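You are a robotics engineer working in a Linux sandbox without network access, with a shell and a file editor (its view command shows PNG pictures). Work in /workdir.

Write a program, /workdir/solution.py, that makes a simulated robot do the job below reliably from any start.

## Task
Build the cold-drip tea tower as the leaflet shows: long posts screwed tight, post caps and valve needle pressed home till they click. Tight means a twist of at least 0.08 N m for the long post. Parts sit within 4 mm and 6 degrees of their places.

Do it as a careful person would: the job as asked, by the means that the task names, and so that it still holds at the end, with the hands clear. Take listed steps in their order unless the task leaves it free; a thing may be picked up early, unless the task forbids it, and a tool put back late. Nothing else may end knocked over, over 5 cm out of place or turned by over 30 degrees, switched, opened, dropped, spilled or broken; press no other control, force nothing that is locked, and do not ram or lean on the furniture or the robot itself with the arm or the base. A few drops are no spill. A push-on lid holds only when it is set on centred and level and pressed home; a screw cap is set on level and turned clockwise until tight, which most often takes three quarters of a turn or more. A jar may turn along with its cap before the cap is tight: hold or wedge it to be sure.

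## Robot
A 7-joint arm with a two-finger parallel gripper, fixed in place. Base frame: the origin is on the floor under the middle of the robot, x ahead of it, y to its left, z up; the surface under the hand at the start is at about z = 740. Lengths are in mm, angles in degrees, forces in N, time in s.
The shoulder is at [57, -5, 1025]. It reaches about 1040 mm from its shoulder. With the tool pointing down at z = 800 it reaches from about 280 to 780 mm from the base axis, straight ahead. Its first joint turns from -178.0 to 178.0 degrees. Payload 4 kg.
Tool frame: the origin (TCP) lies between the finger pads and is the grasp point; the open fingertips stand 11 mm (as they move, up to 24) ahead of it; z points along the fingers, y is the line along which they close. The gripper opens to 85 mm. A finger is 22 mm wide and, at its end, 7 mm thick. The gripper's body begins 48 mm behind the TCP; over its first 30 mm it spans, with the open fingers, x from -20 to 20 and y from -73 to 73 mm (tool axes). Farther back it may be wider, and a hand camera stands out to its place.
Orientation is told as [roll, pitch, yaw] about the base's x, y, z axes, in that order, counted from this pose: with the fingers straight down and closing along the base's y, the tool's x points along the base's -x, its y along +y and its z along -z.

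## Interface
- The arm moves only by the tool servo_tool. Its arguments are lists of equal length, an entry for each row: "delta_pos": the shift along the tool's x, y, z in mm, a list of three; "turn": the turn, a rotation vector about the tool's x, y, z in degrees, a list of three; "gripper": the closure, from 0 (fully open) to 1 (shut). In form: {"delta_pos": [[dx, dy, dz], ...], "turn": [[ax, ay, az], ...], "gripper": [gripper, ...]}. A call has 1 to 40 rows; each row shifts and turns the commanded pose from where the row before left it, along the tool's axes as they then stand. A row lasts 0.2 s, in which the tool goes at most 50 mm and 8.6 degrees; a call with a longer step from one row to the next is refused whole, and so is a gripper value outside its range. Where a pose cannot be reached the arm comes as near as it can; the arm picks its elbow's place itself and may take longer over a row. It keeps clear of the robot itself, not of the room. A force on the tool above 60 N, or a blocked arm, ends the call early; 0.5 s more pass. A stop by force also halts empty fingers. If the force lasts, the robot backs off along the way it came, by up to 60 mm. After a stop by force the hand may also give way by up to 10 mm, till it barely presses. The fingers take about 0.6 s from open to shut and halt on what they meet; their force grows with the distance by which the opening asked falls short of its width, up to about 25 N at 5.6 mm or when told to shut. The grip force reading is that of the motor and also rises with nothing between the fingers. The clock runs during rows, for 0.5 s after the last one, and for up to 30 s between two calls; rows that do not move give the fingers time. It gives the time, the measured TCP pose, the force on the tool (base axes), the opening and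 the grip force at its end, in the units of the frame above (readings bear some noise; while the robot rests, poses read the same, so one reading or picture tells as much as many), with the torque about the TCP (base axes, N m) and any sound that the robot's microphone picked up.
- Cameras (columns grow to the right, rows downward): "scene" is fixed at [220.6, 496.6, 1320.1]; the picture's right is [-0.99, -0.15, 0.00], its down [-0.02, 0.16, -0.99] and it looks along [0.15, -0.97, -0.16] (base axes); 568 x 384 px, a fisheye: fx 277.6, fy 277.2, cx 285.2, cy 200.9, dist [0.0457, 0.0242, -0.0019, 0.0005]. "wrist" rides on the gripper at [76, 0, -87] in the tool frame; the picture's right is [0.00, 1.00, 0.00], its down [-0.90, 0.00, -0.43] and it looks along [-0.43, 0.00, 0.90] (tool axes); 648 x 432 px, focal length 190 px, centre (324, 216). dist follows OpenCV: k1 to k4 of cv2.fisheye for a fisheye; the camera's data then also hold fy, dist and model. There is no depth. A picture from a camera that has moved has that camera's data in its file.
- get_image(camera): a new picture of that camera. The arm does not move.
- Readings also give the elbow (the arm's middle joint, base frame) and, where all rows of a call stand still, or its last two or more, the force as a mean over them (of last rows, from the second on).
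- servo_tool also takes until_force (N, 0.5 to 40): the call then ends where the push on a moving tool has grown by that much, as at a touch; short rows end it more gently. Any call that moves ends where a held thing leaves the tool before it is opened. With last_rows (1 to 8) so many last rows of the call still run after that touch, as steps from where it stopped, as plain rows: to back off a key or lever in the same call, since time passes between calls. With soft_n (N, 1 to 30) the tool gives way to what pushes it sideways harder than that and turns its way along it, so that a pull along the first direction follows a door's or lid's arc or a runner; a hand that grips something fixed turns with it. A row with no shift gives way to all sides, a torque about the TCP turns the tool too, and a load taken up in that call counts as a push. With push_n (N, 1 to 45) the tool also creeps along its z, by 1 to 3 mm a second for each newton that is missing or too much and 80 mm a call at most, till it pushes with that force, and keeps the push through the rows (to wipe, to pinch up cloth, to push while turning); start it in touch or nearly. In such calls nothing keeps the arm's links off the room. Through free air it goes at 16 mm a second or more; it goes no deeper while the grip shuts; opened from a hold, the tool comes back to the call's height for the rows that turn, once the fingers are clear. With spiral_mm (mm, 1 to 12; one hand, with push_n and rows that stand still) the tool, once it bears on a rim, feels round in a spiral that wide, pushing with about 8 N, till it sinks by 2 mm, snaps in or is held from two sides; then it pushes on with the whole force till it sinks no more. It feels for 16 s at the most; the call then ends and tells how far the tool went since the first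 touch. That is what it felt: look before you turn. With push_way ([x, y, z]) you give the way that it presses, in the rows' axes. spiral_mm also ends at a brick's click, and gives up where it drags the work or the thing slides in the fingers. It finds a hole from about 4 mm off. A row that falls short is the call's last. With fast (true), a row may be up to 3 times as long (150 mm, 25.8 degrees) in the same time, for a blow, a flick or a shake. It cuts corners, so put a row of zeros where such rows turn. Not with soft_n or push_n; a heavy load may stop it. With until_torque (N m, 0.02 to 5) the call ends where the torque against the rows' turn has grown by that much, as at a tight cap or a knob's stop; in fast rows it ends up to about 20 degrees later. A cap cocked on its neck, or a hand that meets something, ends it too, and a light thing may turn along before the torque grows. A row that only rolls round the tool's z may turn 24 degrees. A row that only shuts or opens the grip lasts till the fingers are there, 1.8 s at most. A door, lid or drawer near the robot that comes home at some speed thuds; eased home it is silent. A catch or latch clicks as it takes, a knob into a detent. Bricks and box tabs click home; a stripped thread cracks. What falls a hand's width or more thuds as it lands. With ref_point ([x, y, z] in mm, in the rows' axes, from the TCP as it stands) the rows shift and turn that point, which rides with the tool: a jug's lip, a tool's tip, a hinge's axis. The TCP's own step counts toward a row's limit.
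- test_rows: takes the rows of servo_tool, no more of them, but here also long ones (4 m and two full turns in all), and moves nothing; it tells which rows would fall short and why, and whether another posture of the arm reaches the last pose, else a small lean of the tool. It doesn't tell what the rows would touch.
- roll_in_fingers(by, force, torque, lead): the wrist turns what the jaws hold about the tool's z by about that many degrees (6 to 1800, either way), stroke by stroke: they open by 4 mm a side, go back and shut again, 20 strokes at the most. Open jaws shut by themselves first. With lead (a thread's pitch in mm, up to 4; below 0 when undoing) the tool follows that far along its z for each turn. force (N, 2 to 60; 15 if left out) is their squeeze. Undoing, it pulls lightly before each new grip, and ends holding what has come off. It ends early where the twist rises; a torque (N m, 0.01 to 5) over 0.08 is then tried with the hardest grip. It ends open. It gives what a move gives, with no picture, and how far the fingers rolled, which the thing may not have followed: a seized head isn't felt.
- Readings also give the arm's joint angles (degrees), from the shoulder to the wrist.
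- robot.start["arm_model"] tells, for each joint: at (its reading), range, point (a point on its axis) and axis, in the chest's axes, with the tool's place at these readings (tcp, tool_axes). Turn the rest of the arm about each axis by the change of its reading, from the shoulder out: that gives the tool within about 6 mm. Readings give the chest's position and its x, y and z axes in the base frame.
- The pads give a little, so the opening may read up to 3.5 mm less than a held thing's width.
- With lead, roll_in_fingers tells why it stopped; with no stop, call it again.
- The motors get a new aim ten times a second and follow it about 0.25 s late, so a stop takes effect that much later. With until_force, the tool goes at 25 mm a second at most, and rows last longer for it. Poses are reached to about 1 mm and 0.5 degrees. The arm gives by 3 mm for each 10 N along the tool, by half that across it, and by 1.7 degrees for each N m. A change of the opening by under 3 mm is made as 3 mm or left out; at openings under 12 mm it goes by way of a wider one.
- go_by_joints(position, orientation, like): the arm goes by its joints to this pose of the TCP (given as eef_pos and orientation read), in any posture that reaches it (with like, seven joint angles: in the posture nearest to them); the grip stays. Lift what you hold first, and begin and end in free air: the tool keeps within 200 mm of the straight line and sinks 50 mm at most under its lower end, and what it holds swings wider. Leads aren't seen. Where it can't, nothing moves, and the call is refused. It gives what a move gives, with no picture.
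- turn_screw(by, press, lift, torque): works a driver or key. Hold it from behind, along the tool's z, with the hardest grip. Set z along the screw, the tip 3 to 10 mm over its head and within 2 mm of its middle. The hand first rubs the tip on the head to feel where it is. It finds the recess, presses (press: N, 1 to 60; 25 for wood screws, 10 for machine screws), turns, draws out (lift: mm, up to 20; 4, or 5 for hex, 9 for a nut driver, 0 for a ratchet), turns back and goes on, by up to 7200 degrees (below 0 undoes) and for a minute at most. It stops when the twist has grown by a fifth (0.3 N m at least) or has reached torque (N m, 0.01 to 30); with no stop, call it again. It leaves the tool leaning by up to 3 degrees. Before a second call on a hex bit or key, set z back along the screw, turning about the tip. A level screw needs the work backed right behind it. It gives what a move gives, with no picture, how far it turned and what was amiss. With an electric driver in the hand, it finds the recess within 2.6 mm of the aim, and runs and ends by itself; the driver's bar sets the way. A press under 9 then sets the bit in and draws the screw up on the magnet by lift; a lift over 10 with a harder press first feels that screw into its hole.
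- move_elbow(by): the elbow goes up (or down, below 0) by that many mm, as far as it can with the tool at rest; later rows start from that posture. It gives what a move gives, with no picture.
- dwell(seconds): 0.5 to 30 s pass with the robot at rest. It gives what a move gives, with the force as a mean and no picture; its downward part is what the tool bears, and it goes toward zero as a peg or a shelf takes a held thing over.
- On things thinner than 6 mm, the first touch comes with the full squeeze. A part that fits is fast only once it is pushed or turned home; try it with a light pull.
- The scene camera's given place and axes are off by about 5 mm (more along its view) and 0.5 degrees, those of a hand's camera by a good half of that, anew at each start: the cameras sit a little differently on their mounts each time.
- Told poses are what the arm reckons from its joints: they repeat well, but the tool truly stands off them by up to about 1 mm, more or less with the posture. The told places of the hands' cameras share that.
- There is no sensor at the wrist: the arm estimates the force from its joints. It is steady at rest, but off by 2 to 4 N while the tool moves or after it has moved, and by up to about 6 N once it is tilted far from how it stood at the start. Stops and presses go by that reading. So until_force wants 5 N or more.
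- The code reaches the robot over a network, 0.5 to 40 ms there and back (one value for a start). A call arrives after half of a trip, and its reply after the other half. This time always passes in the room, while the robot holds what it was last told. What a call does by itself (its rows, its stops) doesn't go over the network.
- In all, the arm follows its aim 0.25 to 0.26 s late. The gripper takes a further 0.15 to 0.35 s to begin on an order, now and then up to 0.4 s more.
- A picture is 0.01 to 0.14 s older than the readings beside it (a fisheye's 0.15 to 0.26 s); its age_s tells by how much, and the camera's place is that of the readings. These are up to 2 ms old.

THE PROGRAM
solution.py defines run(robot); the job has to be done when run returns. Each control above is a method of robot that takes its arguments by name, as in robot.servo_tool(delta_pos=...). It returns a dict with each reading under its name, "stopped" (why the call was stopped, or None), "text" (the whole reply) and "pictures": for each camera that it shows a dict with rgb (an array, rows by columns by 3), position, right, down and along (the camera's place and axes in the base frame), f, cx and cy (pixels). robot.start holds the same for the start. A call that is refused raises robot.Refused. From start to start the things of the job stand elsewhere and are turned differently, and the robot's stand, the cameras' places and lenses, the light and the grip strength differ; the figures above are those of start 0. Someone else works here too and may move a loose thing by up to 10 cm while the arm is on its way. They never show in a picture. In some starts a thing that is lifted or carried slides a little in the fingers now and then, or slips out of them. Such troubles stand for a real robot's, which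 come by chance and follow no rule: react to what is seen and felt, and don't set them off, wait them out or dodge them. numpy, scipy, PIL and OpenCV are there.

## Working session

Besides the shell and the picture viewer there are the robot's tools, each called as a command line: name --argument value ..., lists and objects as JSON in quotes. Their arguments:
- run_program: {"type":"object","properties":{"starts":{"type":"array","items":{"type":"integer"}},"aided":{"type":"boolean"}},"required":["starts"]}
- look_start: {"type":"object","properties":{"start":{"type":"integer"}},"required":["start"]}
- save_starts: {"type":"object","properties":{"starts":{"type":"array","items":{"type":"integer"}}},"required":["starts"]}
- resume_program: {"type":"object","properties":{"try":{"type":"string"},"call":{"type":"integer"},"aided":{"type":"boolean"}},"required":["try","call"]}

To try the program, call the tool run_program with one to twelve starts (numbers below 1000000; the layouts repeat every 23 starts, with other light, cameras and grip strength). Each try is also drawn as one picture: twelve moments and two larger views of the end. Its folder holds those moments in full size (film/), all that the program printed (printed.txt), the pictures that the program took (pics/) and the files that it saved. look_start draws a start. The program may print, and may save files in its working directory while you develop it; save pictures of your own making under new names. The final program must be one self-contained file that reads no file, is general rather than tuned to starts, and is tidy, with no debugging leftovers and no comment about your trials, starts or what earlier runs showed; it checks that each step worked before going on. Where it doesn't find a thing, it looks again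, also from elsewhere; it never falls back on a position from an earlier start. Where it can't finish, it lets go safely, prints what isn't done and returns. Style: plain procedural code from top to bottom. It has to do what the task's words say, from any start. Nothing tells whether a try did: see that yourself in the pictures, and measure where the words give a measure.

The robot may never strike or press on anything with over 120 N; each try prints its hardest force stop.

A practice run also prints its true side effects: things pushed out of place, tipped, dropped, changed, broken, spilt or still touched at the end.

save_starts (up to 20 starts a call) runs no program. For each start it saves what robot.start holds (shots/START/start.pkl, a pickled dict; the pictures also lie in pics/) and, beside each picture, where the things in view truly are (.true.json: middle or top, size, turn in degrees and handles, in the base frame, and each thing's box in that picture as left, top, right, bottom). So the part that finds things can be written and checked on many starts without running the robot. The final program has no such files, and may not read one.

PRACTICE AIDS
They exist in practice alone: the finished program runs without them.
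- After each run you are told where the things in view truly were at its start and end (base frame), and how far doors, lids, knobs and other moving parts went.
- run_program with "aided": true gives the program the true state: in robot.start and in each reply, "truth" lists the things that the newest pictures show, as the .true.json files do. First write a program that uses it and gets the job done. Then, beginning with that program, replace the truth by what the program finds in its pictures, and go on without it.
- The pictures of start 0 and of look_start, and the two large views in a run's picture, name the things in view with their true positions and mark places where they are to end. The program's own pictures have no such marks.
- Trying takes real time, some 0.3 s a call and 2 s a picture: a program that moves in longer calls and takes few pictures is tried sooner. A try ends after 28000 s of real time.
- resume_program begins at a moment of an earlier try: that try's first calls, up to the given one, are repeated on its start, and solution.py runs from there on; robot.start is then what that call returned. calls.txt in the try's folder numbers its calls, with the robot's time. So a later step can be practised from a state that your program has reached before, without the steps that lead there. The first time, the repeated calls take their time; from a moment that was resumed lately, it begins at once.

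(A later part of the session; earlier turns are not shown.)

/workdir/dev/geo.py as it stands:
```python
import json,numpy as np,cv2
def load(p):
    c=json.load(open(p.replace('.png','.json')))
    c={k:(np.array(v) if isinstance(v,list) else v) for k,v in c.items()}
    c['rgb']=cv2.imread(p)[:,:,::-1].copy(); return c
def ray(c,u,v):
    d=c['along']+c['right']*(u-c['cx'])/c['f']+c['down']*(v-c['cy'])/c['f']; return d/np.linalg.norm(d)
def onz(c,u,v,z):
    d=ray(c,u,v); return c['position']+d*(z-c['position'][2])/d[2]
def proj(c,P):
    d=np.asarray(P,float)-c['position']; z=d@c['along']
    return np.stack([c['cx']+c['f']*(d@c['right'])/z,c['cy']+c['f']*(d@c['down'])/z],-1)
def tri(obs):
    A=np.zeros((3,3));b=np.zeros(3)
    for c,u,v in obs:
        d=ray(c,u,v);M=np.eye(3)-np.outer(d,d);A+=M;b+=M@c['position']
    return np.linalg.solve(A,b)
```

View /workdir/v/a.png

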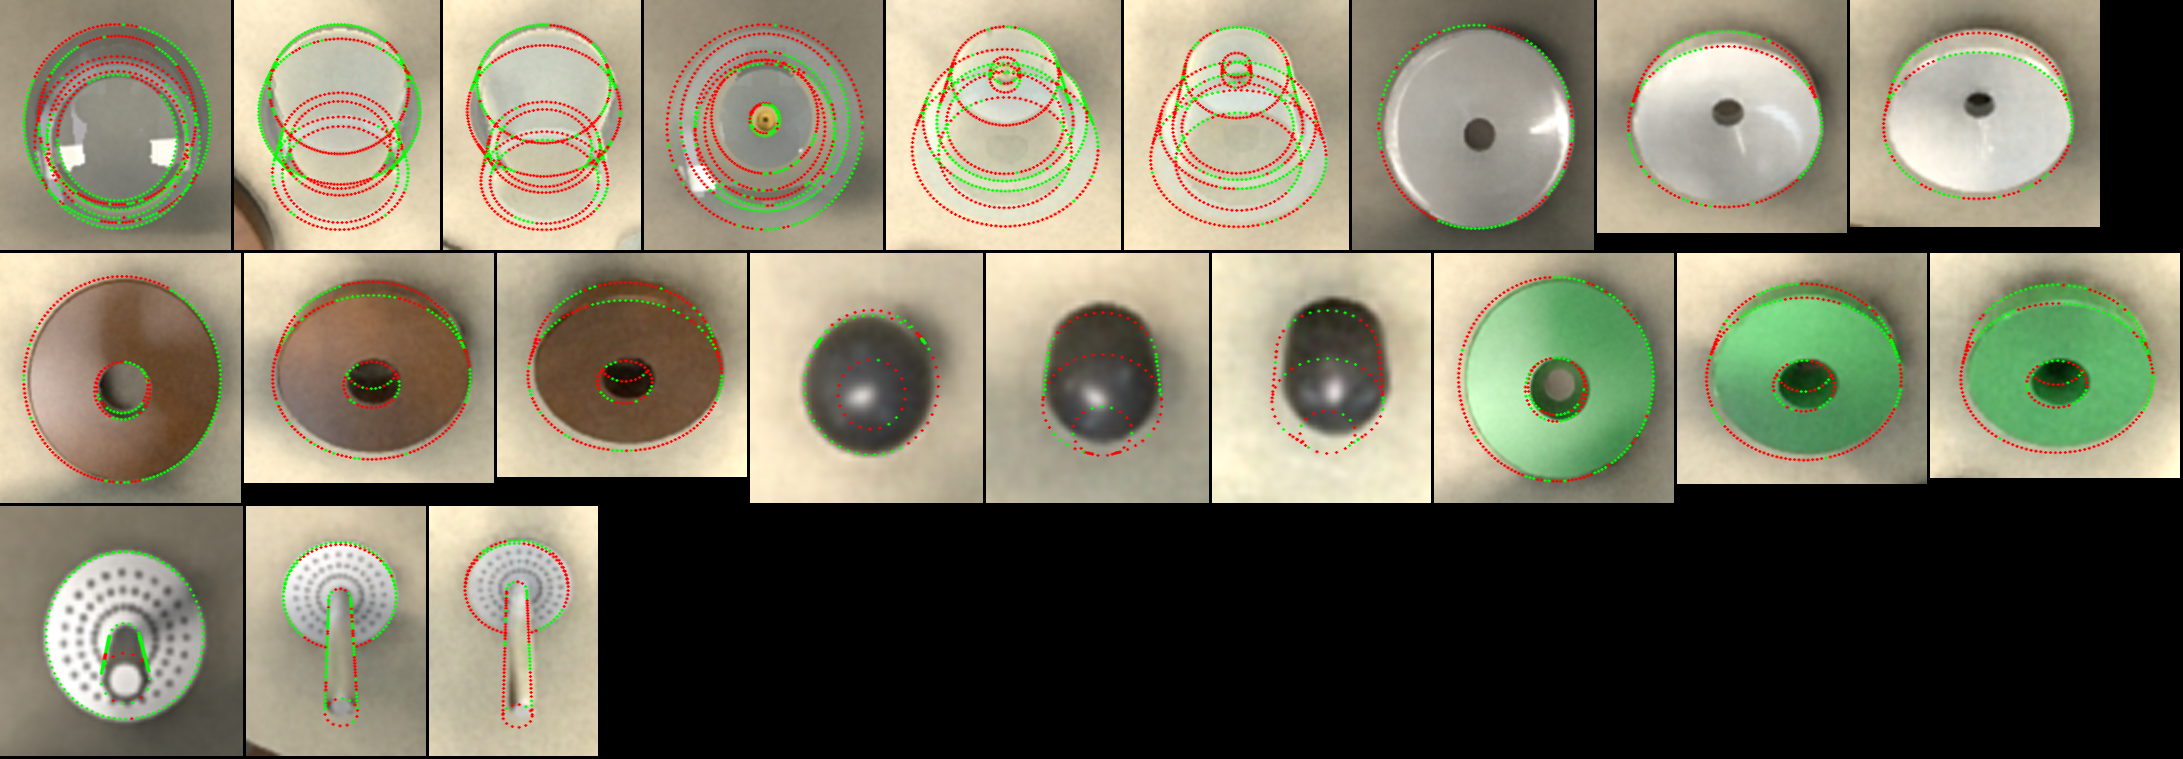

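```bash
cd /workdir && ls -la . src dev runs && cat src/a_head.py
```

```text
.:
total 44
drwxr-xr-x  9 agent agent 4096 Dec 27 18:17 .
drwxr-xr-x 22 root  root  4096 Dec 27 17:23 ..
drwxr-xr-x  2 agent agent 4096 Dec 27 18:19 dev
drwxr-xr-x  2 agent agent 4096 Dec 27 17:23 pics
drwxr-xr-x 11 agent agent 4096 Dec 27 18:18 runs
drwxr-xr-x 28 agent agent 4096 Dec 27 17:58 shots
-rw-r--r--  1 agent agent 6118 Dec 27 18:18 solution.py
drwxr-xr-x  2 agent agent 4096 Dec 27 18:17 src
drwxr-xr-x  3 agent agent 4096 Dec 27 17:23 start0
drwxr-xr-x  2 agent agent 4096 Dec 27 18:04 v

dev:
total 72
drwxr-xr-x 2 agent agent 4096 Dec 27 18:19 .
drwxr-xr-x 9 agent agent 4096 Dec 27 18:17 ..
-rw-r--r-- 1 agent agent  638 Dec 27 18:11 crop.py
-rw-r--r-- 1 agent agent  758 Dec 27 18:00 geo.py
-rw-r--r-- 1 agent agent  184 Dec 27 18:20 k2.npy
-rw-r--r-- 1 agent agent  731 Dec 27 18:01 kin.py
-rw-r--r-- 1 agent agent  752 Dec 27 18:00 leaf.py
-rw-r--r-- 1 agent agent 5007 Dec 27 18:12 lib0.py
-rw-r--r-- 1 agent agent  481 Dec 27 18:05 m1.py
-rw-r--r-- 1 agent agent 1072 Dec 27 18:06 m2.py
-rw-r--r-- 1 agent agent  651 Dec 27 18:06 m3.py
-rw-r--r-- 1 agent agent 3966 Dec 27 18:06 meas.py
-rw-r--r-- 1 agent agent  516 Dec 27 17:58 mont.py
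-rw-r--r-- 1 agent agent  609 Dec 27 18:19 o1.py
-rw-r--r-- 1 agent agent 3378 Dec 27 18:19 off.py
-rw-r--r-- 1 agent agent 1111 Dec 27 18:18 t1.py
-rw-r--r-- 1 agent agent  482 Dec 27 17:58 tr.py

runs:
total 44
drwxr-xr-x 11 agent agent 4096 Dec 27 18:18 .
drwxr-xr-x  9 agent agent 4096 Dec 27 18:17 ..
drwxr-xr-x  3 agent agent 4096 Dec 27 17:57 002_start1
drwxr-xr-x  4 agent agent 4096 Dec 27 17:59 004_start0
drwxr-xr-x  4 agent agent 4096 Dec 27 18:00 005_start0
drwxr-xr-x  4 agent agent 4096 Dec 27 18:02 006_start2
drwxr-xr-x  4 agent agent 4096 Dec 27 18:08 007_start2
drwxr-xr-x  4 agent agent 4096 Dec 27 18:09 008_start2
drwxr-xr-x  4 agent agent 4096 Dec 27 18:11 009_start2
drwxr-xr-x  4 agent agent 4096 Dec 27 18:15 010_start2
drwxr-xr-x  4 agent agent 4096 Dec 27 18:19 011_start2

src:
total 28
drwxr-xr-x 2 agent agent  4096 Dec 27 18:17 .
drwxr-xr-x 9 agent agent  4096 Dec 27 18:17 ..
-rw-r--r-- 1 agent agent  3617 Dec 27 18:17 a_head.py
-rw-r--r-- 1 agent agent 13113 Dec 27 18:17 b_fit.py
"""Builds the cold-drip tea tower in the order of its leaflet.

Every part is known as a stack of round segments. The program finds the parts by colour and
outline in the wrist camera's pictures, measures each held part and its seat in the same picture,
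lowers it under a force guard and looks at the result. Lengths are in mm, angles in degrees.
A pose is a 4 x 4 matrix; a part's origin is the middle of its foot and its z is its axis.
"""
from types import SimpleNamespace

import cv2
import numpy as np
from scipy.spatial.transform import Rotation

TABLE = 740.0
UP = np.array([0.0, 0.0, 1.0])
POST_CIRCLE = 66.0
POST_PLACES = [(POST_CIRCLE * np.cos(a), POST_CIRCLE * np.sin(a)) for a in np.radians([90, 210, 330])]


def segment(z0, z1, r0, r1=None, bore=0.0, at=(0.0, 0.0)):
    """A round piece from height z0 (radius r0) to z1 (radius r1); without a radius it is a hole."""
    return SimpleNamespace(z0=z0, z1=z1, r0=r0, r1=r0 if r1 is None else r1, bore=bore, at=np.array(at))


def post(shoulder, top):
    return [segment(0, shoulder, 8), segment(shoulder, top - 2, 4), segment(top - 2, top, 4, 2.7)]


SHAPES = {
    'base': [segment(4, 21, 95), segment(21, 24, 95, 92), segment(24, 28.5, 43, bore=39)]
            + [segment(24, 35, 3, at=place) for place in POST_PLACES],
    'ring': [segment(0, 15, 80, bore=26)] + [segment(0, 15, 0, bore=4.5, at=place) for place in POST_PLACES],
    'long post': post(134, 162),
    'short post': post(66, 91),
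    'needle': [segment(0, 118, 4)],
    'carafe': [segment(0, 30, 38), segment(30, 57, 38, 24), segment(57, 78, 24, bore=20.5)],
    'leaf glass': [segment(0, 10, 7), segment(10, 53, 25), segment(53, 72, 30, bore=21.5)],
    'water glass': [segment(0, 10, 7), segment(10, 40, 25), segment(40, 94, 30, bore=26)],
    'funnel': [segment(0, 7, 19.5), segment(7, 17, 27)],
    'spreader': [segment(0, 7, 20.5), segment(7, 17, 28.5, bore=9)],
    'lid': [segment(0, 7, 25), segment(7, 17, 30, bore=8.5)],
    'filter': [segment(0, 3, 20.5), segment(3, 74, 4)],
    'ice grid': [segment(0, 3, 25), segment(3, 66, 7.5, bore=4.75)],
    'cap': [segment(0, 14, 9.5), segment(14, 21, 9.5, 4.5)],
}
GLASSES = ('carafe', 'leaf glass', 'water glass')

state = SimpleNamespace()


# ---------------------------------------------------------------- geometry

def pose_of(position=(0, 0, 0), rotation=np.eye(3)):
    pose = np.eye(4)
    pose[:3, :3], pose[:3, 3] = rotation, position
    return pose


def turn_by(vector):
    return Rotation.from_rotvec(np.asarray(vector, float), degrees=True).as_matrix()


def turn_of(rotation):
    return Rotation.from_matrix(rotation).as_rotvec(degrees=True)


def standing(x, y, z=TABLE, yaw=0.0):
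    return pose_of((x, y, z), turn_by([0, 0, yaw]))


def carried(pose, points):
    return np.asarray(points, float) @ pose[:3, :3].T + pose[:3, 3]


def shifted(pose, shift):
    return pose_of(shift) @ pose


def nudged(pose, step, frame):
    """The pose moved by step: a shift along the frame's axes and a turn about them."""
    return frame @ pose_of(step[:3], turn_by(step[3:])) @ np.linalg.inv(frame) @ pose


def unit(vectors):
    return vectors / (np.linalg.norm(vectors, axis=-1, keepdims=True) + 1e-12)


def lean_of(pose):
    return np.degrees(np.arccos(np.clip(pose[2, 2], -1, 1)))


def yaw_of(pose):
    return np.degrees(np.arctan2(pose[1, 0], pose[0, 0]))


def wrapped(angle, period=360.0):
    return (angle + period / 2) % period - period / 2


def finger_reach(opening):
    """How far the fingertips stand ahead of the TCP."""
    return min(24.5, np.sqrt(57.15 ** 2 - (opening / 2 - 5.2) ** 2) - 32.3)
```

```bash
cd /workdir && cat src/b_fit.py
```

```text
# ---------------------------------------------------------------- outlines in pictures

def view_of(picture, tool, opening):
    """A picture with its gradients and its camera's pose."""
    axes = np.stack([picture['right'], picture['down'], picture['along']], 1)
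    told = pose_of(picture['position'], Rotation.from_matrix(axes).as_matrix())
    image = cv2.GaussianBlur(picture['rgb'].astype(np.float32), (0, 0), 0.6)
    light = cv2.GaussianBlur(image.mean(2), (0, 0), 3.0)[..., None] + 25
    slope = [cv2.Scharr(image, cv2.CV_32F, *axis) / 32 / light for axis in ((1, 0), (0, 1))]
    noise = max(float(np.median(np.linalg.norm(slope[0][:230], axis=2))), 0.008)
    view = SimpleNamespace(told=told, told_f=picture['f'], centre=np.array([picture['cx'], picture['cy']]) - 0.5,
                           image=image, slope=[s / noise for s in slope], tool=tool, opening=opening)
    correct_camera(view)
    return view


def correct_camera(view):
    view.camera = view.told @ pose_of(state.mount[:3], turn_by(state.mount[3:6]))
    view.f = view.told_f * (1 + state.mount[6] / 100)


def in_camera(view, points):
    return (points - view.camera[:3, 3]) @ view.camera[:3, :3]


def project(view, points):
    local = in_camera(view, points)
    return view.centre + view.f * local[..., :2] / np.maximum(local[..., 2:], 1.0)


def sample(image, pixels, how=cv2.INTER_LINEAR):
    grid = pixels.reshape(-1, pixels.shape[-2], 2).astype(np.float32)
    return cv2.remap(image, grid, None, how).reshape(pixels.shape[:-1] + image.shape[2:])


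def behind_shape(points, eye, shape, pose, margin):
    """Which points a shape, grown by the margin, hides from the eye."""
    inverse = np.linalg.inv(pose)
    start = carried(inverse, points)
    way = carried(inverse, eye) - start + 1e-9
    hidden = np.zeros(len(points), bool)
    for piece in shape:
        if not piece.r0:
            continue
        ends = (np.array([[piece.z0 - margin], [piece.z1 + margin]]) - start[:, 2]) / way[:, 2]
        first, last = np.clip(np.sort(ends, 0), 0, 1)
        side = start[:, :2] - piece.at
        nearest = np.clip(-(side * way[:, :2]).sum(1) / (way[:, :2] ** 2).sum(1), first, last)
        radii = [np.linalg.norm(side + t[:, None] * way[:, :2], axis=1) for t in (nearest, first, last)]
        outside = np.interp(start[:, 2] + nearest * way[:, 2], [piece.z0, piece.z1], [piece.r0, piece.r1])
        hidden |= (last > first) & (radii[0] < outside + margin) & (np.maximum(*radii[1:]) > piece.bore - margin)
    return hidden


def gripper_boxes(opening):
    """Fingers, links and body as boxes (lowest corner, highest corner) in the tool's frame."""
    half, tip = opening / 2, finger_reach(opening)
    right = [((-11.5, half, tip - 38), (11.5, half + 8, tip + 0.5)),
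             ((-9, half + 7, tip - 40), (9, half + 15, tip - 6)),
             ((-19, max(half - 6, 5), tip - 56), (19, half + 32, tip - 37)),
             ((-20, max(half / 2 - 4, 5), -80), (20, min(half + 45, 73), tip - 54))]
    left = [((lo[0], -hi[1], lo[2]), (hi[0], -lo[1], hi[2])) for lo, hi in right]
    return np.array(right + left + [((-20, -40, -140), (20, 40, -47)), ((-38, -40, -140), (38, 40, -72))], float)


def behind_gripper(view, points):
    inverse = np.linalg.inv(view.tool)
    start = carried(inverse, points)[:, None, None]
    way = carried(inverse, view.camera[:3, 3]) - start + 1e-9
    ends = (gripper_boxes(view.opening) - start) / way
    return (np.maximum(ends.min(2).max(2), 0) < np.minimum(ends.max(2).min(2), 1)).any(1)


def in_sight(view, points, covers=(), border=4):
    """Which points lie in the picture, hidden neither by the gripper nor by the covering (name, pose) pairs."""
    pixels = project(view, points)
    size = np.array(view.image.shape[1::-1])
    seen = (pixels > border).all(1) & (pixels < size - border).all(1) & (in_camera(view, points)[:, 2] > 20)
    seen &= ~behind_gripper(view, points)
    for name, pose in covers:
        seen &= ~behind_shape(points, view.camera[:3, 3], SHAPES[name], pose, 0.7)
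    return seen


def outline(view, name, pose, covers=(), spacing=2.0):
    """The visible points of a part's rims and flanks, with the outline's normals in the picture."""
    shape = SHAPES[name]
    eye = carried(np.linalg.inv(pose), view.camera[:3, 3])
    gap = spacing * np.linalg.norm(eye - [0, 0, shape[-1].z1 / 2]) / view.f
    points, ways, rims = [], [], set()
    for piece in shape:
        for z, radius in ((piece.z0, piece.r0), (piece.z1, piece.r1), (piece.z0, piece.bore), (piece.z1, piece.bore)):
            if radius:
                rims.add((*piece.at, z, radius))
        if piece.r0 and piece.z1 - piece.z0 > 5:
            z = np.arange(piece.z0 + gap / 2, piece.z1, gap)
            flare = (piece.r1 - piece.r0) / (piece.z1 - piece.z0)
            radius = piece.r0 + flare * (z - piece.z0)
            side = eye[:2] - piece.at
            cosine = (piece.r0 + flare * (eye[2] - piece.z0)) / np.linalg.norm(side)
            if abs(cosine) < 0.98:
                for angle in np.arctan2(side[1], side[0]) + np.array([-1, 1]) * np.arccos(cosine):
                    out = np.array([np.cos(angle), np.sin(angle)])
                    points.append(np.c_[piece.at + radius[:, None] * out, z])
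                    ways.append(np.tile(np.r_[flare * out, 1], (len(z), 1)))
    for x, y, z, radius in sorted(rims):
        angle = np.linspace(0, 2 * np.pi, int(np.clip(2 * np.pi * radius / gap, 12, 160)), endpoint=False)
        points.append(np.c_[x + radius * np.cos(angle), y + radius * np.sin(angle), z + 0 * angle])
        ways.append(np.c_[-np.sin(angle), np.cos(angle), 0 * angle])
    points, ways = carried(pose, np.concatenate(points)), np.concatenate(ways) @ pose[:3, :3].T
    seen = in_sight(view, points, covers)
    if name not in GLASSES:
        seen &= ~behind_shape(points, view.camera[:3, 3], shape, pose, -0.15)
    points, ways = points[seen], ways[seen]
    along = unit(project(view, points + 0.1 * ways) - project(view, points))
    return points, np.stack([along[:, 1], -along[:, 0]], 1)


def edge_strength(view, pixels, normals, how=cv2.INTER_LINEAR):
    """The change of colour across the normals, in units of the picture's noise."""
    across = sum(sample(view.slope[k], pixels, how) * normals[..., k:k + 1] for k in (0, 1))
    return np.sqrt((across ** 2).sum(-1))


def nearest_edges(view, points, normals, window):
    """How far each outline point lies from the picture's edge along its normal, and that edge's weight."""
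    offsets = np.arange(-window - 0.5, window + 0.51, 0.5)
    pixels = project(view, points)[:, None] + offsets[:, None] * normals[:, None]
    strength = edge_strength(view, pixels, normals[:, None], cv2.INTER_CUBIC)
    before, here, after = strength[:, :-2], strength[:, 1:-1], strength[:, 2:]
    merit = ((here >= before) & (here > after)) * np.sqrt(here) * np.exp(-0.5 * (offsets[1:-1] / window) ** 2)
    pick = np.arange(len(points)), merit.argmax(1)
    before, here, after = before[pick], here[pick], after[pick]
    distance = offsets[1:-1][pick[1]] + 0.25 * (after - before) / np.maximum(2 * here - before - after, 1e-6)
    weight = (merit[pick] > 0) * np.clip((here - 1.5) / 4.0, 0, 1)
    return np.where(weight > 0, distance, 0.0), weight


def pixel_rates(view, points, normals, frame):
    """Pixels along the normals for each mm of shift and each degree of turn in the frame."""
    local = in_camera(view, points)
    rate = np.c_[normals, -(normals * local[:, :2]).sum(1) / local[:, 2]] * (view.f / local[:, 2:])
    rate = rate @ view.camera[:3, :3].T
    turning = np.radians(np.cross(points - frame[:3, 3], rate))
    return np.c_[rate @ frame[:3, :3], turning @ frame[:3, :3]]


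def match_weights(distance, weight, window):
    """Weights that shut out edges far from the outline; neighbouring points count as partly one."""
    return 2.0 * weight / (1 + (distance / (0.3 * window + 0.05)) ** 2)


def fit(views, name, pose, spread, frame=None, covers=(), windows=(3, 2, 1.5, 1, 1), expected=None):
    """Moves a part's outline onto the pictures' edges.

    spread says how far the pose may be from the expected one in the six ways of the frame (0: not at all).
    Gives the pose and the share of the outline that lies on an edge.
    """
    frame = pose_of(pose[:3, 3]) if frame is None else frame
    expected = pose if expected is None else expected
    stiffness = 1 / np.maximum(spread, 1e-3) ** 2
    share = 0.0
    for window in windows:
        rates, distances, weights = [], [], []
        for view in views:
            points, normals = outline(view, name, pose, covers)
            if len(points):
                distance, weight = nearest_edges(view, points, normals, window)
                rates.append(pixel_rates(view, points, normals, frame))
                distances.append(distance)
                weights.append(weight)
        if sum(map(len, distances)) < 12:
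            return pose, 0.0
        rate, distance, weight = map(np.concatenate, (rates, distances, weights))
        gone = np.linalg.inv(frame) @ pose @ np.linalg.inv(expected) @ frame
        gone = np.r_[gone[:3, 3], turn_of(gone[:3, :3])]
        step = np.zeros(6)
        for _ in range(4):
            weighted = rate.T * match_weights(distance - rate @ step, weight, window)
            step = np.linalg.solve(weighted @ rate + np.diag(stiffness), weighted @ distance - stiffness * gone)
        pose = nudged(expected, gone + step, frame)
        share = float(np.mean(np.minimum(2 * weight, 1) * (abs(distance - rate @ step) < 0.7)))
    return pose, share


def outline_scores(views, name, pose, moves, covers=()):
    """How well the part's outline lies on edges after each of the moves (poses applied in the base frame)."""
    total, count = np.zeros(len(moves)), 0
    for view in views:
        points, normals = outline(view, name, pose, covers, spacing=3.0)
        if len(points):
            moved = points @ moves[:, :3, :3].transpose(0, 2, 1) + moves[:, None, :3, 3]
            strength = edge_strength(view, project(view, moved), normals[None])
            total += (strength ** 2 / (strength ** 2 + 16)).sum(1)
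            count += len(points)
    return total / max(count, 30)


def grid_moves(frame, ranges):
    """All moves in the frame that combine the given values; ranges maps one of the six ways to its values."""
    steps = np.zeros((int(np.prod([len(values) for values in ranges.values()])), 6))
    for way, values in zip(ranges, np.meshgrid(*ranges.values())):
        steps[:, way] = values.ravel()
    moves = np.tile(np.eye(4), (len(steps), 1, 1))
    moves[:, :3, :3], moves[:, :3, 3] = turn_by(steps[:, 3:]), steps[:, :3]
    return frame @ moves @ np.linalg.inv(frame)


def span(reach, step):
    return np.arange(-round(reach / step), round(reach / step) + 1) * step


def search(views, name, pose, ranges, frame=None, covers=()):
    """The pose on a grid round the given one whose outline lies best on edges, with its score."""
    moves = grid_moves(pose_of(pose[:3, 3]) if frame is None else frame, ranges)
    scores = outline_scores(views, name, pose, moves, covers)
    return moves[scores.argmax()] @ pose, float(scores.max())


def calibrate(views, parts):
    """Finds the camera's true mount and focal length from standing parts seen from several sides."""
    names, poses = [name for name, _ in parts], [pose for _, pose in parts]
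    spread = np.r_[3, 3, 3, 0.4, 0.4, 0.4, 0.7, np.full(3 * len(parts), 30)]
    for window in (4, 4, 3, 2, 1.5, 1, 1):
        rates, distances, weights = [], [], []
        for view in views:
            for k, name in enumerate(names):
                points, normals = outline(view, name, poses[k])
                if len(points):
                    rate = np.zeros((len(points), len(spread)))
                    rate[:, :6] = -pixel_rates(view, points, normals, view.camera)
                    rate[:, 6] = ((project(view, points) - view.centre) * normals).sum(1) / 100
                    rate[:, 7 + 3 * k:10 + 3 * k] = pixel_rates(view, points, normals, pose_of(poses[k][:3, 3]))[:, [0, 1, 5]]
                    distance, weight = nearest_edges(view, points, normals, window)
                    rates.append(rate)
                    distances.append(distance)
                    weights.append(weight)
        rate, distance, weight = map(np.concatenate, (rates, distances, weights))
        gone = np.r_[state.mount, np.zeros(3 * len(parts))]
        step = np.zeros(len(spread))
        for _ in range(4):
            weighted = rate.T * match_weights(distance - rate @ step, weight, window)
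            step = np.linalg.solve(weighted @ rate + np.diag(spread ** -2), weighted @ distance - gone / spread ** 2)
        state.mount = state.mount + step[:7]
        for k, (x, y, yaw) in enumerate(step[7:].reshape(-1, 3)):
            poses[k] = nudged(poses[k], np.array([x, y, 0, 0, 0, yaw]), pose_of(poses[k][:3, 3]))
        for view in views:
            correct_camera(view)
    return poses, float(np.median(abs(distance - rate @ step)[weight > 0.5]))
```

```bash
cd /workdir && cat dev/off.py dev/lib0.py dev/tr.py dev/mont.py dev/crop.py
```

```text
# offline helpers
import sys,glob,json,os,pickle
sys.path.insert(0,'/workdir/dev')
import geo
for f in sorted(glob.glob('/workdir/src/[a-y]_*.py')): exec(compile(open(f).read(),f,'exec'),globals())
np.set_printoptions(precision=2,suppress=True,linewidth=170)
state.mount=np.zeros(7)
MOUNT=pose_of([76.35,0,-86.0],np.array([[0,1,0],[-.9026,0,-.4305],[-.4305,0,.9026]]).T)
def V(path,opening=85):
    c=geo.load(path);v=view_of(c,None,opening);v.tool=v.told@np.linalg.inv(MOUNT);v.path=path;return v
def pics(run): return sorted(glob.glob(f'/workdir/runs/{run}/pics/*wrist.png'))
def overlay(v,parts,sc=4,pad=12,covers=(),box=None):
    O=[outline(v,n,p,covers) for n,p in parts];Q=[project(v,o[0]) for o in O]
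    A=np.concatenate(Q+[np.zeros((0,2))])
    if box is not None: lo,hi=np.array(box[:2]),np.array(box[2:])
    elif len(A): lo=np.maximum(A.min(0)-pad,0).astype(int);hi=np.minimum(A.max(0)+pad,[648,432]).astype(int)
    else: lo,hi=np.array([0,0]),np.array([648,432])
    im=v.image[lo[1]:hi[1],lo[0]:hi[0],::-1];im=np.clip(255*(im/np.percentile(im,99.5))**.8,0,255).astype(np.uint8)
    if sc>20: sc=sc/max(im.shape[:2])
    im=cv2.resize(im,None,fx=sc,fy=sc,interpolation=cv2.INTER_CUBIC)
    for (P,N),q in zip(O,Q):
        if not len(P): continue
        d,w=nearest_edges(v,P,N,1)
        for p,dd,ww in zip(q,d,w): cv2.circle(im,tuple(np.round(((p-lo+.5)*sc-.5)*16).astype(int)),14,(0,255,0) if ww>.3 and abs(dd)<.7 else (0,0,255),-1,cv2.LINE_AA,4)
    return im
def sheet(ims,out,cols=4):
    rows=[]
    for k in range(0,len(ims),cols):
        r=ims[k:k+cols];h=max(i.shape[0] for i in r);rows.append(np.hstack([np.pad(i,((0,h-i.shape[0]+3),(0,3),(0,0))) for i in r]))
    w=max(r.shape[1] for r in rows);cv2.imwrite(out,np.vstack([np.pad(r,((0,0),(0,w-r.shape[1]),(0,0))) for r in rows]))
def P6(p): return np.r_[p[:3,3],turn_of(p[:3,:3])]
def AX(p): return np.r_[p[:3,3],np.degrees(p[:2,2])]
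def dims(views,name,pose,covers=(),wins=(2,1.5,1,1),free=np.array([3,3,0,0,0,1])):
    """per-rim dz, dr; poses: one pose, or a list with one for each view"""
    shape=SHAPES[name];out={}
    poses=pose if isinstance(pose,list) else [fit(views,name,pose,free,covers=covers)[0]]*len(views)
    for v,pose in zip(views,poses):
        P,N=outline(v,name,pose,covers,spacing=1.0)
        if not len(P): continue
        L=carried(np.linalg.inv(pose),P);d,w=nearest_edges(v,P,N,wins[0]);J=pixel_rates(v,P,N,pose)
        for i in range(len(P)):
            key=None
            for s in shape:
                o=L[i,:2]-s.at;r=np.linalg.norm(o)
                for z,rr in ((s.z0,s.r0),(s.z1,s.r1),(s.z0,s.bore),(s.z1,s.bore)):
                    if rr and abs(r-rr)<1e-3 and abs(L[i,2]-z)<1e-3: key=('rim',z,rr);oo=o/r
                if key is None and s.r0 and s.z0<L[i,2]<s.z1 and abs(r-np.interp(L[i,2],[s.z0,s.z1],[s.r0,s.r1]))<1e-3: key=('limb',s.z0,s.r0);oo=o/r
            out.setdefault(key,[]).append([J[i,2],J[i,:2]@oo,d[i],w[i]])
    print(name,P6(poses[0]))
    for k in sorted(out):
        a=np.array(out[k]);x=np.zeros(2)
        for it in range(8):
            W=a[:,3]/(1+((a[:,2]-a[:,:2]@x)/.35)**2);H=(a[:,:2].T*W)@a[:,:2]+np.eye(2)*.3
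            x=np.linalg.solve(H,(a[:,:2].T*W)@a[:,2])
        print('  ',k,'n',len(a),'good %.2f'%W.mean(),'z %.2f r %.2f'%(k[1]+x[0],k[2]+x[1]),'sd',np.sqrt(np.diag(np.linalg.inv(H)))*.7)
    return poses[0]
import numpy as np, cv2, pickle, time, os
from scipy.spatial.transform import Rotation as Rot
R0 = np.diag([-1.0, 1.0, -1.0])
class S: pass
def ori2R(o): return Rot.from_euler('xyz', o, degrees=True).as_matrix() @ R0
def R2ori(R): return Rot.from_matrix(R @ R0).as_euler('xyz', degrees=True)
def init(robot):
    S.robot = robot; S.last = robot.start; S.grip = 0.0
def pose(): return np.array(S.last['eef_pos'], float), ori2R(S.last['orientation'])
def rows_to(p0, R0_, p1, R1, step=45, ang=8):
    rv = Rot.from_matrix(R0_.T @ R1).as_rotvec(degrees=True)
    n = int(max(1, np.ceil(np.linalg.norm(p1-p0)/step), np.ceil(np.linalg.norm(rv)/ang)))
    dp, tr = [], []
    R = R0_
    for i in range(n):
        dp.append((R.T @ (p1-p0)/n).tolist()); tr.append((rv/n).tolist())
        R = R @ Rot.from_rotvec(rv/n, degrees=True).as_matrix()
    return dp, tr
def move(p, o, grip=None, step=45, **kw):
    p0, Ra = pose()
    R1 = ori2R(o) if np.shape(o) == (3,) else o
    if grip is not None: S.grip = grip
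    dp, tr = rows_to(p0, Ra, np.array(p, float), R1, step)
    while dp:
        S.last = S.robot.servo_tool(delta_pos=dp[:40], turn=tr[:40], gripper=[S.grip]*len(dp[:40]), **kw)
        dp, tr = dp[40:], tr[40:]
        if S.last['stopped']: print('stopped', S.last['stopped']); break
    return S.last
def shot(cam='wrist'):
    r = S.robot.get_image(camera=cam)
    return r['pictures'][cam]
def RY(yaw, tilt=0):
    return ori2R([0, tilt, yaw])
def show(tag, r=None):
    r = r or S.last
    print(tag, r['time_s'], r['eef_pos'], r['orientation'], 'F', r['wrist_force'], 'T', r['torque'], 'w', r['gripper_width'], r['grip_force'], r['stopped'] or '', [l for l in r['text'].split('\n') if l.split(':')[0] not in ('time_s','eef_pos','orientation','wrist_force','torque','gripper_width','grip_force','joint angles','elbow','chest position','chest axes',"joints allow a turn about the tool's z of")])
def rows(n, d=(0,0,0), t=(0,0,0), grip=None, **kw):
    if grip is not None: S.grip = grip
    S.last = S.robot.servo_tool(delta_pos=[list(map(float,d))]*n, turn=[list(map(float,t))]*n, gripper=[S.grip]*n, **kw)
    return S.last
def joints(p, o):
    az = np.degrees(np.arctan2(p[1], p[0]-60))
    j7 = (az - o[2] + 360) % 360 - 180
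    S.last = S.robot.go_by_joints(position=list(map(float,p)), orientation=list(map(float,o)), like=[az, 30, 0, 80, 0, 70, j7])
    return S.last
def cmove(p, R, step=45, still=0, **kw):
    p=np.array(p,float)
    dp, tr = rows_to(S.p, S.R, p, R, step)
    dp += [[0,0,0]]*still; tr += [[0,0,0]]*still
    while dp:
        S.last = S.robot.servo_tool(delta_pos=dp[:40], turn=tr[:40], gripper=[S.grip]*len(dp[:40]), **kw)
        dp, tr = dp[40:], tr[40:]
    S.p, S.R = p, R
    return S.last
def err(tag):
    p,R=pose()
    print(tag, np.round(p-S.p,1), np.round(Rot.from_matrix(R@S.R.T).as_rotvec(degrees=True),1), S.last['wrist_force'])
def sync():
    S.p,S.R=pose()
def exact(p,R,step=45,tol=0.5):
    p=np.array(p,float)
    cmove(p,R,step,still=2)
    for k in range(4):
        m,Rm=pose()
        if np.linalg.norm((m-p)[:2])<tol and abs(m[2]-p[2])<1 and np.linalg.norm(Rot.from_matrix(Rm@R.T).as_rotvec(degrees=True))<0.25: break
        sync(); cmove(p,R,step,still=2)
def W(w): return 1-w/85.
def tip(w): return min(24.5, 11+np.sqrt(57.15**2-(w/2-5.2)**2)-43.3)
def tshot(tag,name=None):
    q=S.robot.get_image(camera='wrist')
    S.n=getattr(S,'n',0)+1
    if name and 'truth' in q: print('  pic',S.n,tag,[(t['centre'],t['yaw'],t['tilt'],t['foot_top_z']) for t in q['truth'] if t['name']==name and (np.hypot(*(np.array(t['centre'])-pose()[0])[:2])<70)])
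def brief(tag):
    r=S.last
    print(tag,r['eef_pos'],'F',r['wrist_force'],'w',r['gripper_width'],(r['stopped'] or '')[:40],[l for l in r['text'].split('\n') if l.split(':')[0] not in ('time_s','eef_pos','orientation','wrist_force','torque','gripper_width','grip_force','joint angles','elbow','chest position','chest axes',"joints allow a turn about the tool's z of",'mean force') and not l.startswith('stopped in')])
def down(dz,force=6,step=1.0):
    n=int(np.ceil(dz/step))
    while n>0:
        rows(min(n,40),S.R.T@[0,0,-step],until_force=force); n-=40
        if S.last['stopped']: break
    sync(); brief('down')
def pick(name,x,y,z,top,w,R,zc):
    S.grip=W(min(85,w+16)); cmove([S.p[0],S.p[1],max(S.p[2],zc)],S.R); cmove([x,y,max(S.p[2],zc)],R)
    exact([x,y,top+40],R); tshot('hover',name)
    exact([x,y,z],R,step=15); rows(1,grip=1.0); brief('grip '+name)
    cmove(S.p+[0,0,30],R,step=10); tshot('lifted',name); cmove([x,y,zc],R)
def place(name,x,y,z,R,above,force=6,release=True,op=10):
    cmove([x,y,S.p[2]],R); exact([x,y,z+above+20],R); tshot('over',name)
    exact([x,y,z+above],R,step=10,tol=.35); tshot('near',name)
    down(above+4,force); print('   short of seat',round(S.p[2]-z,1)); tshot('down',name)
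    if release: letgo(name,R,op)
def letgo(name,R,op=10):
    rows(1,grip=W(min(85,S.last['gripper_width']+op))); cmove(S.p+[0,0,60],R,step=15); tshot('after',name)
import json,sys,pickle
for s in map(int,sys.argv[1:]):
    d=pickle.load(open(f'shots/{s}/start.pkl','rb'))
    print('== start',s,d['eef_pos'],d['orientation'],d['pictures']['wrist']['f'] , d['joint angles'])
    t=json.load(open(f'shots/{s}/pics/000_wrist.true.json'))['things']
    for x in t: print('  ',x['name'].ljust(20),x['centre'],x['size'],x['yaw'],x['tilt'],x['foot_top_z'], {k:v for k,v in x.items() if k not in('name','centre','size','yaw','tilt','foot_top_z','box')})
import sys,cv2,numpy as np
# mont.py out cols scale files...
out,cols,sc=sys.argv[1],int(sys.argv[2]),float(sys.argv[3])
ims=[cv2.imread(f) for f in sys.argv[4:]]
ims=[cv2.resize(i,None,fx=sc,fy=sc,interpolation=cv2.INTER_CUBIC if sc>1 else cv2.INTER_AREA) for i in ims]
h=max(i.shape[0] for i in ims);w=max(i.shape[1] for i in ims)
rows=(len(ims)+cols-1)//cols
M=np.zeros((rows*h,cols*w,3),np.uint8)
for k,i in enumerate(ims):
    M[k//cols*h:k//cols*h+i.shape[0],k%cols*w:k%cols*w+i.shape[1]]=i
cv2.imwrite(out,M)
import sys,cv2,numpy as np
# crop.py out cols scale x0 y0 x1 y1 files...
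out,cols,sc=sys.argv[1],int(sys.argv[2]),float(sys.argv[3]);x0,y0,x1,y1=map(int,sys.argv[4:8])
ims=[]
for f in sys.argv[8:]:
    i=cv2.imread(f)[y0:y1,x0:x1].astype(float);i=np.clip(255*(i/np.percentile(i,99.5))**.8,0,255).astype(np.uint8)
    i=cv2.resize(i,None,fx=sc,fy=sc,interpolation=cv2.INTER_CUBIC);cv2.putText(i,f.split('/')[-1][:4],(2,14),0,.5,(0,255,255),1);ims.append(i)
h,w=ims[0].shape[:2];rows=(len(ims)+cols-1)//cols
M=np.zeros((rows*h,cols*w,3),np.uint8)
for k,i in enumerate(ims): M[k//cols*h:k//cols*h+h,k%cols*w:k%cols*w+w]=i
cv2.imwrite(out,M)
```

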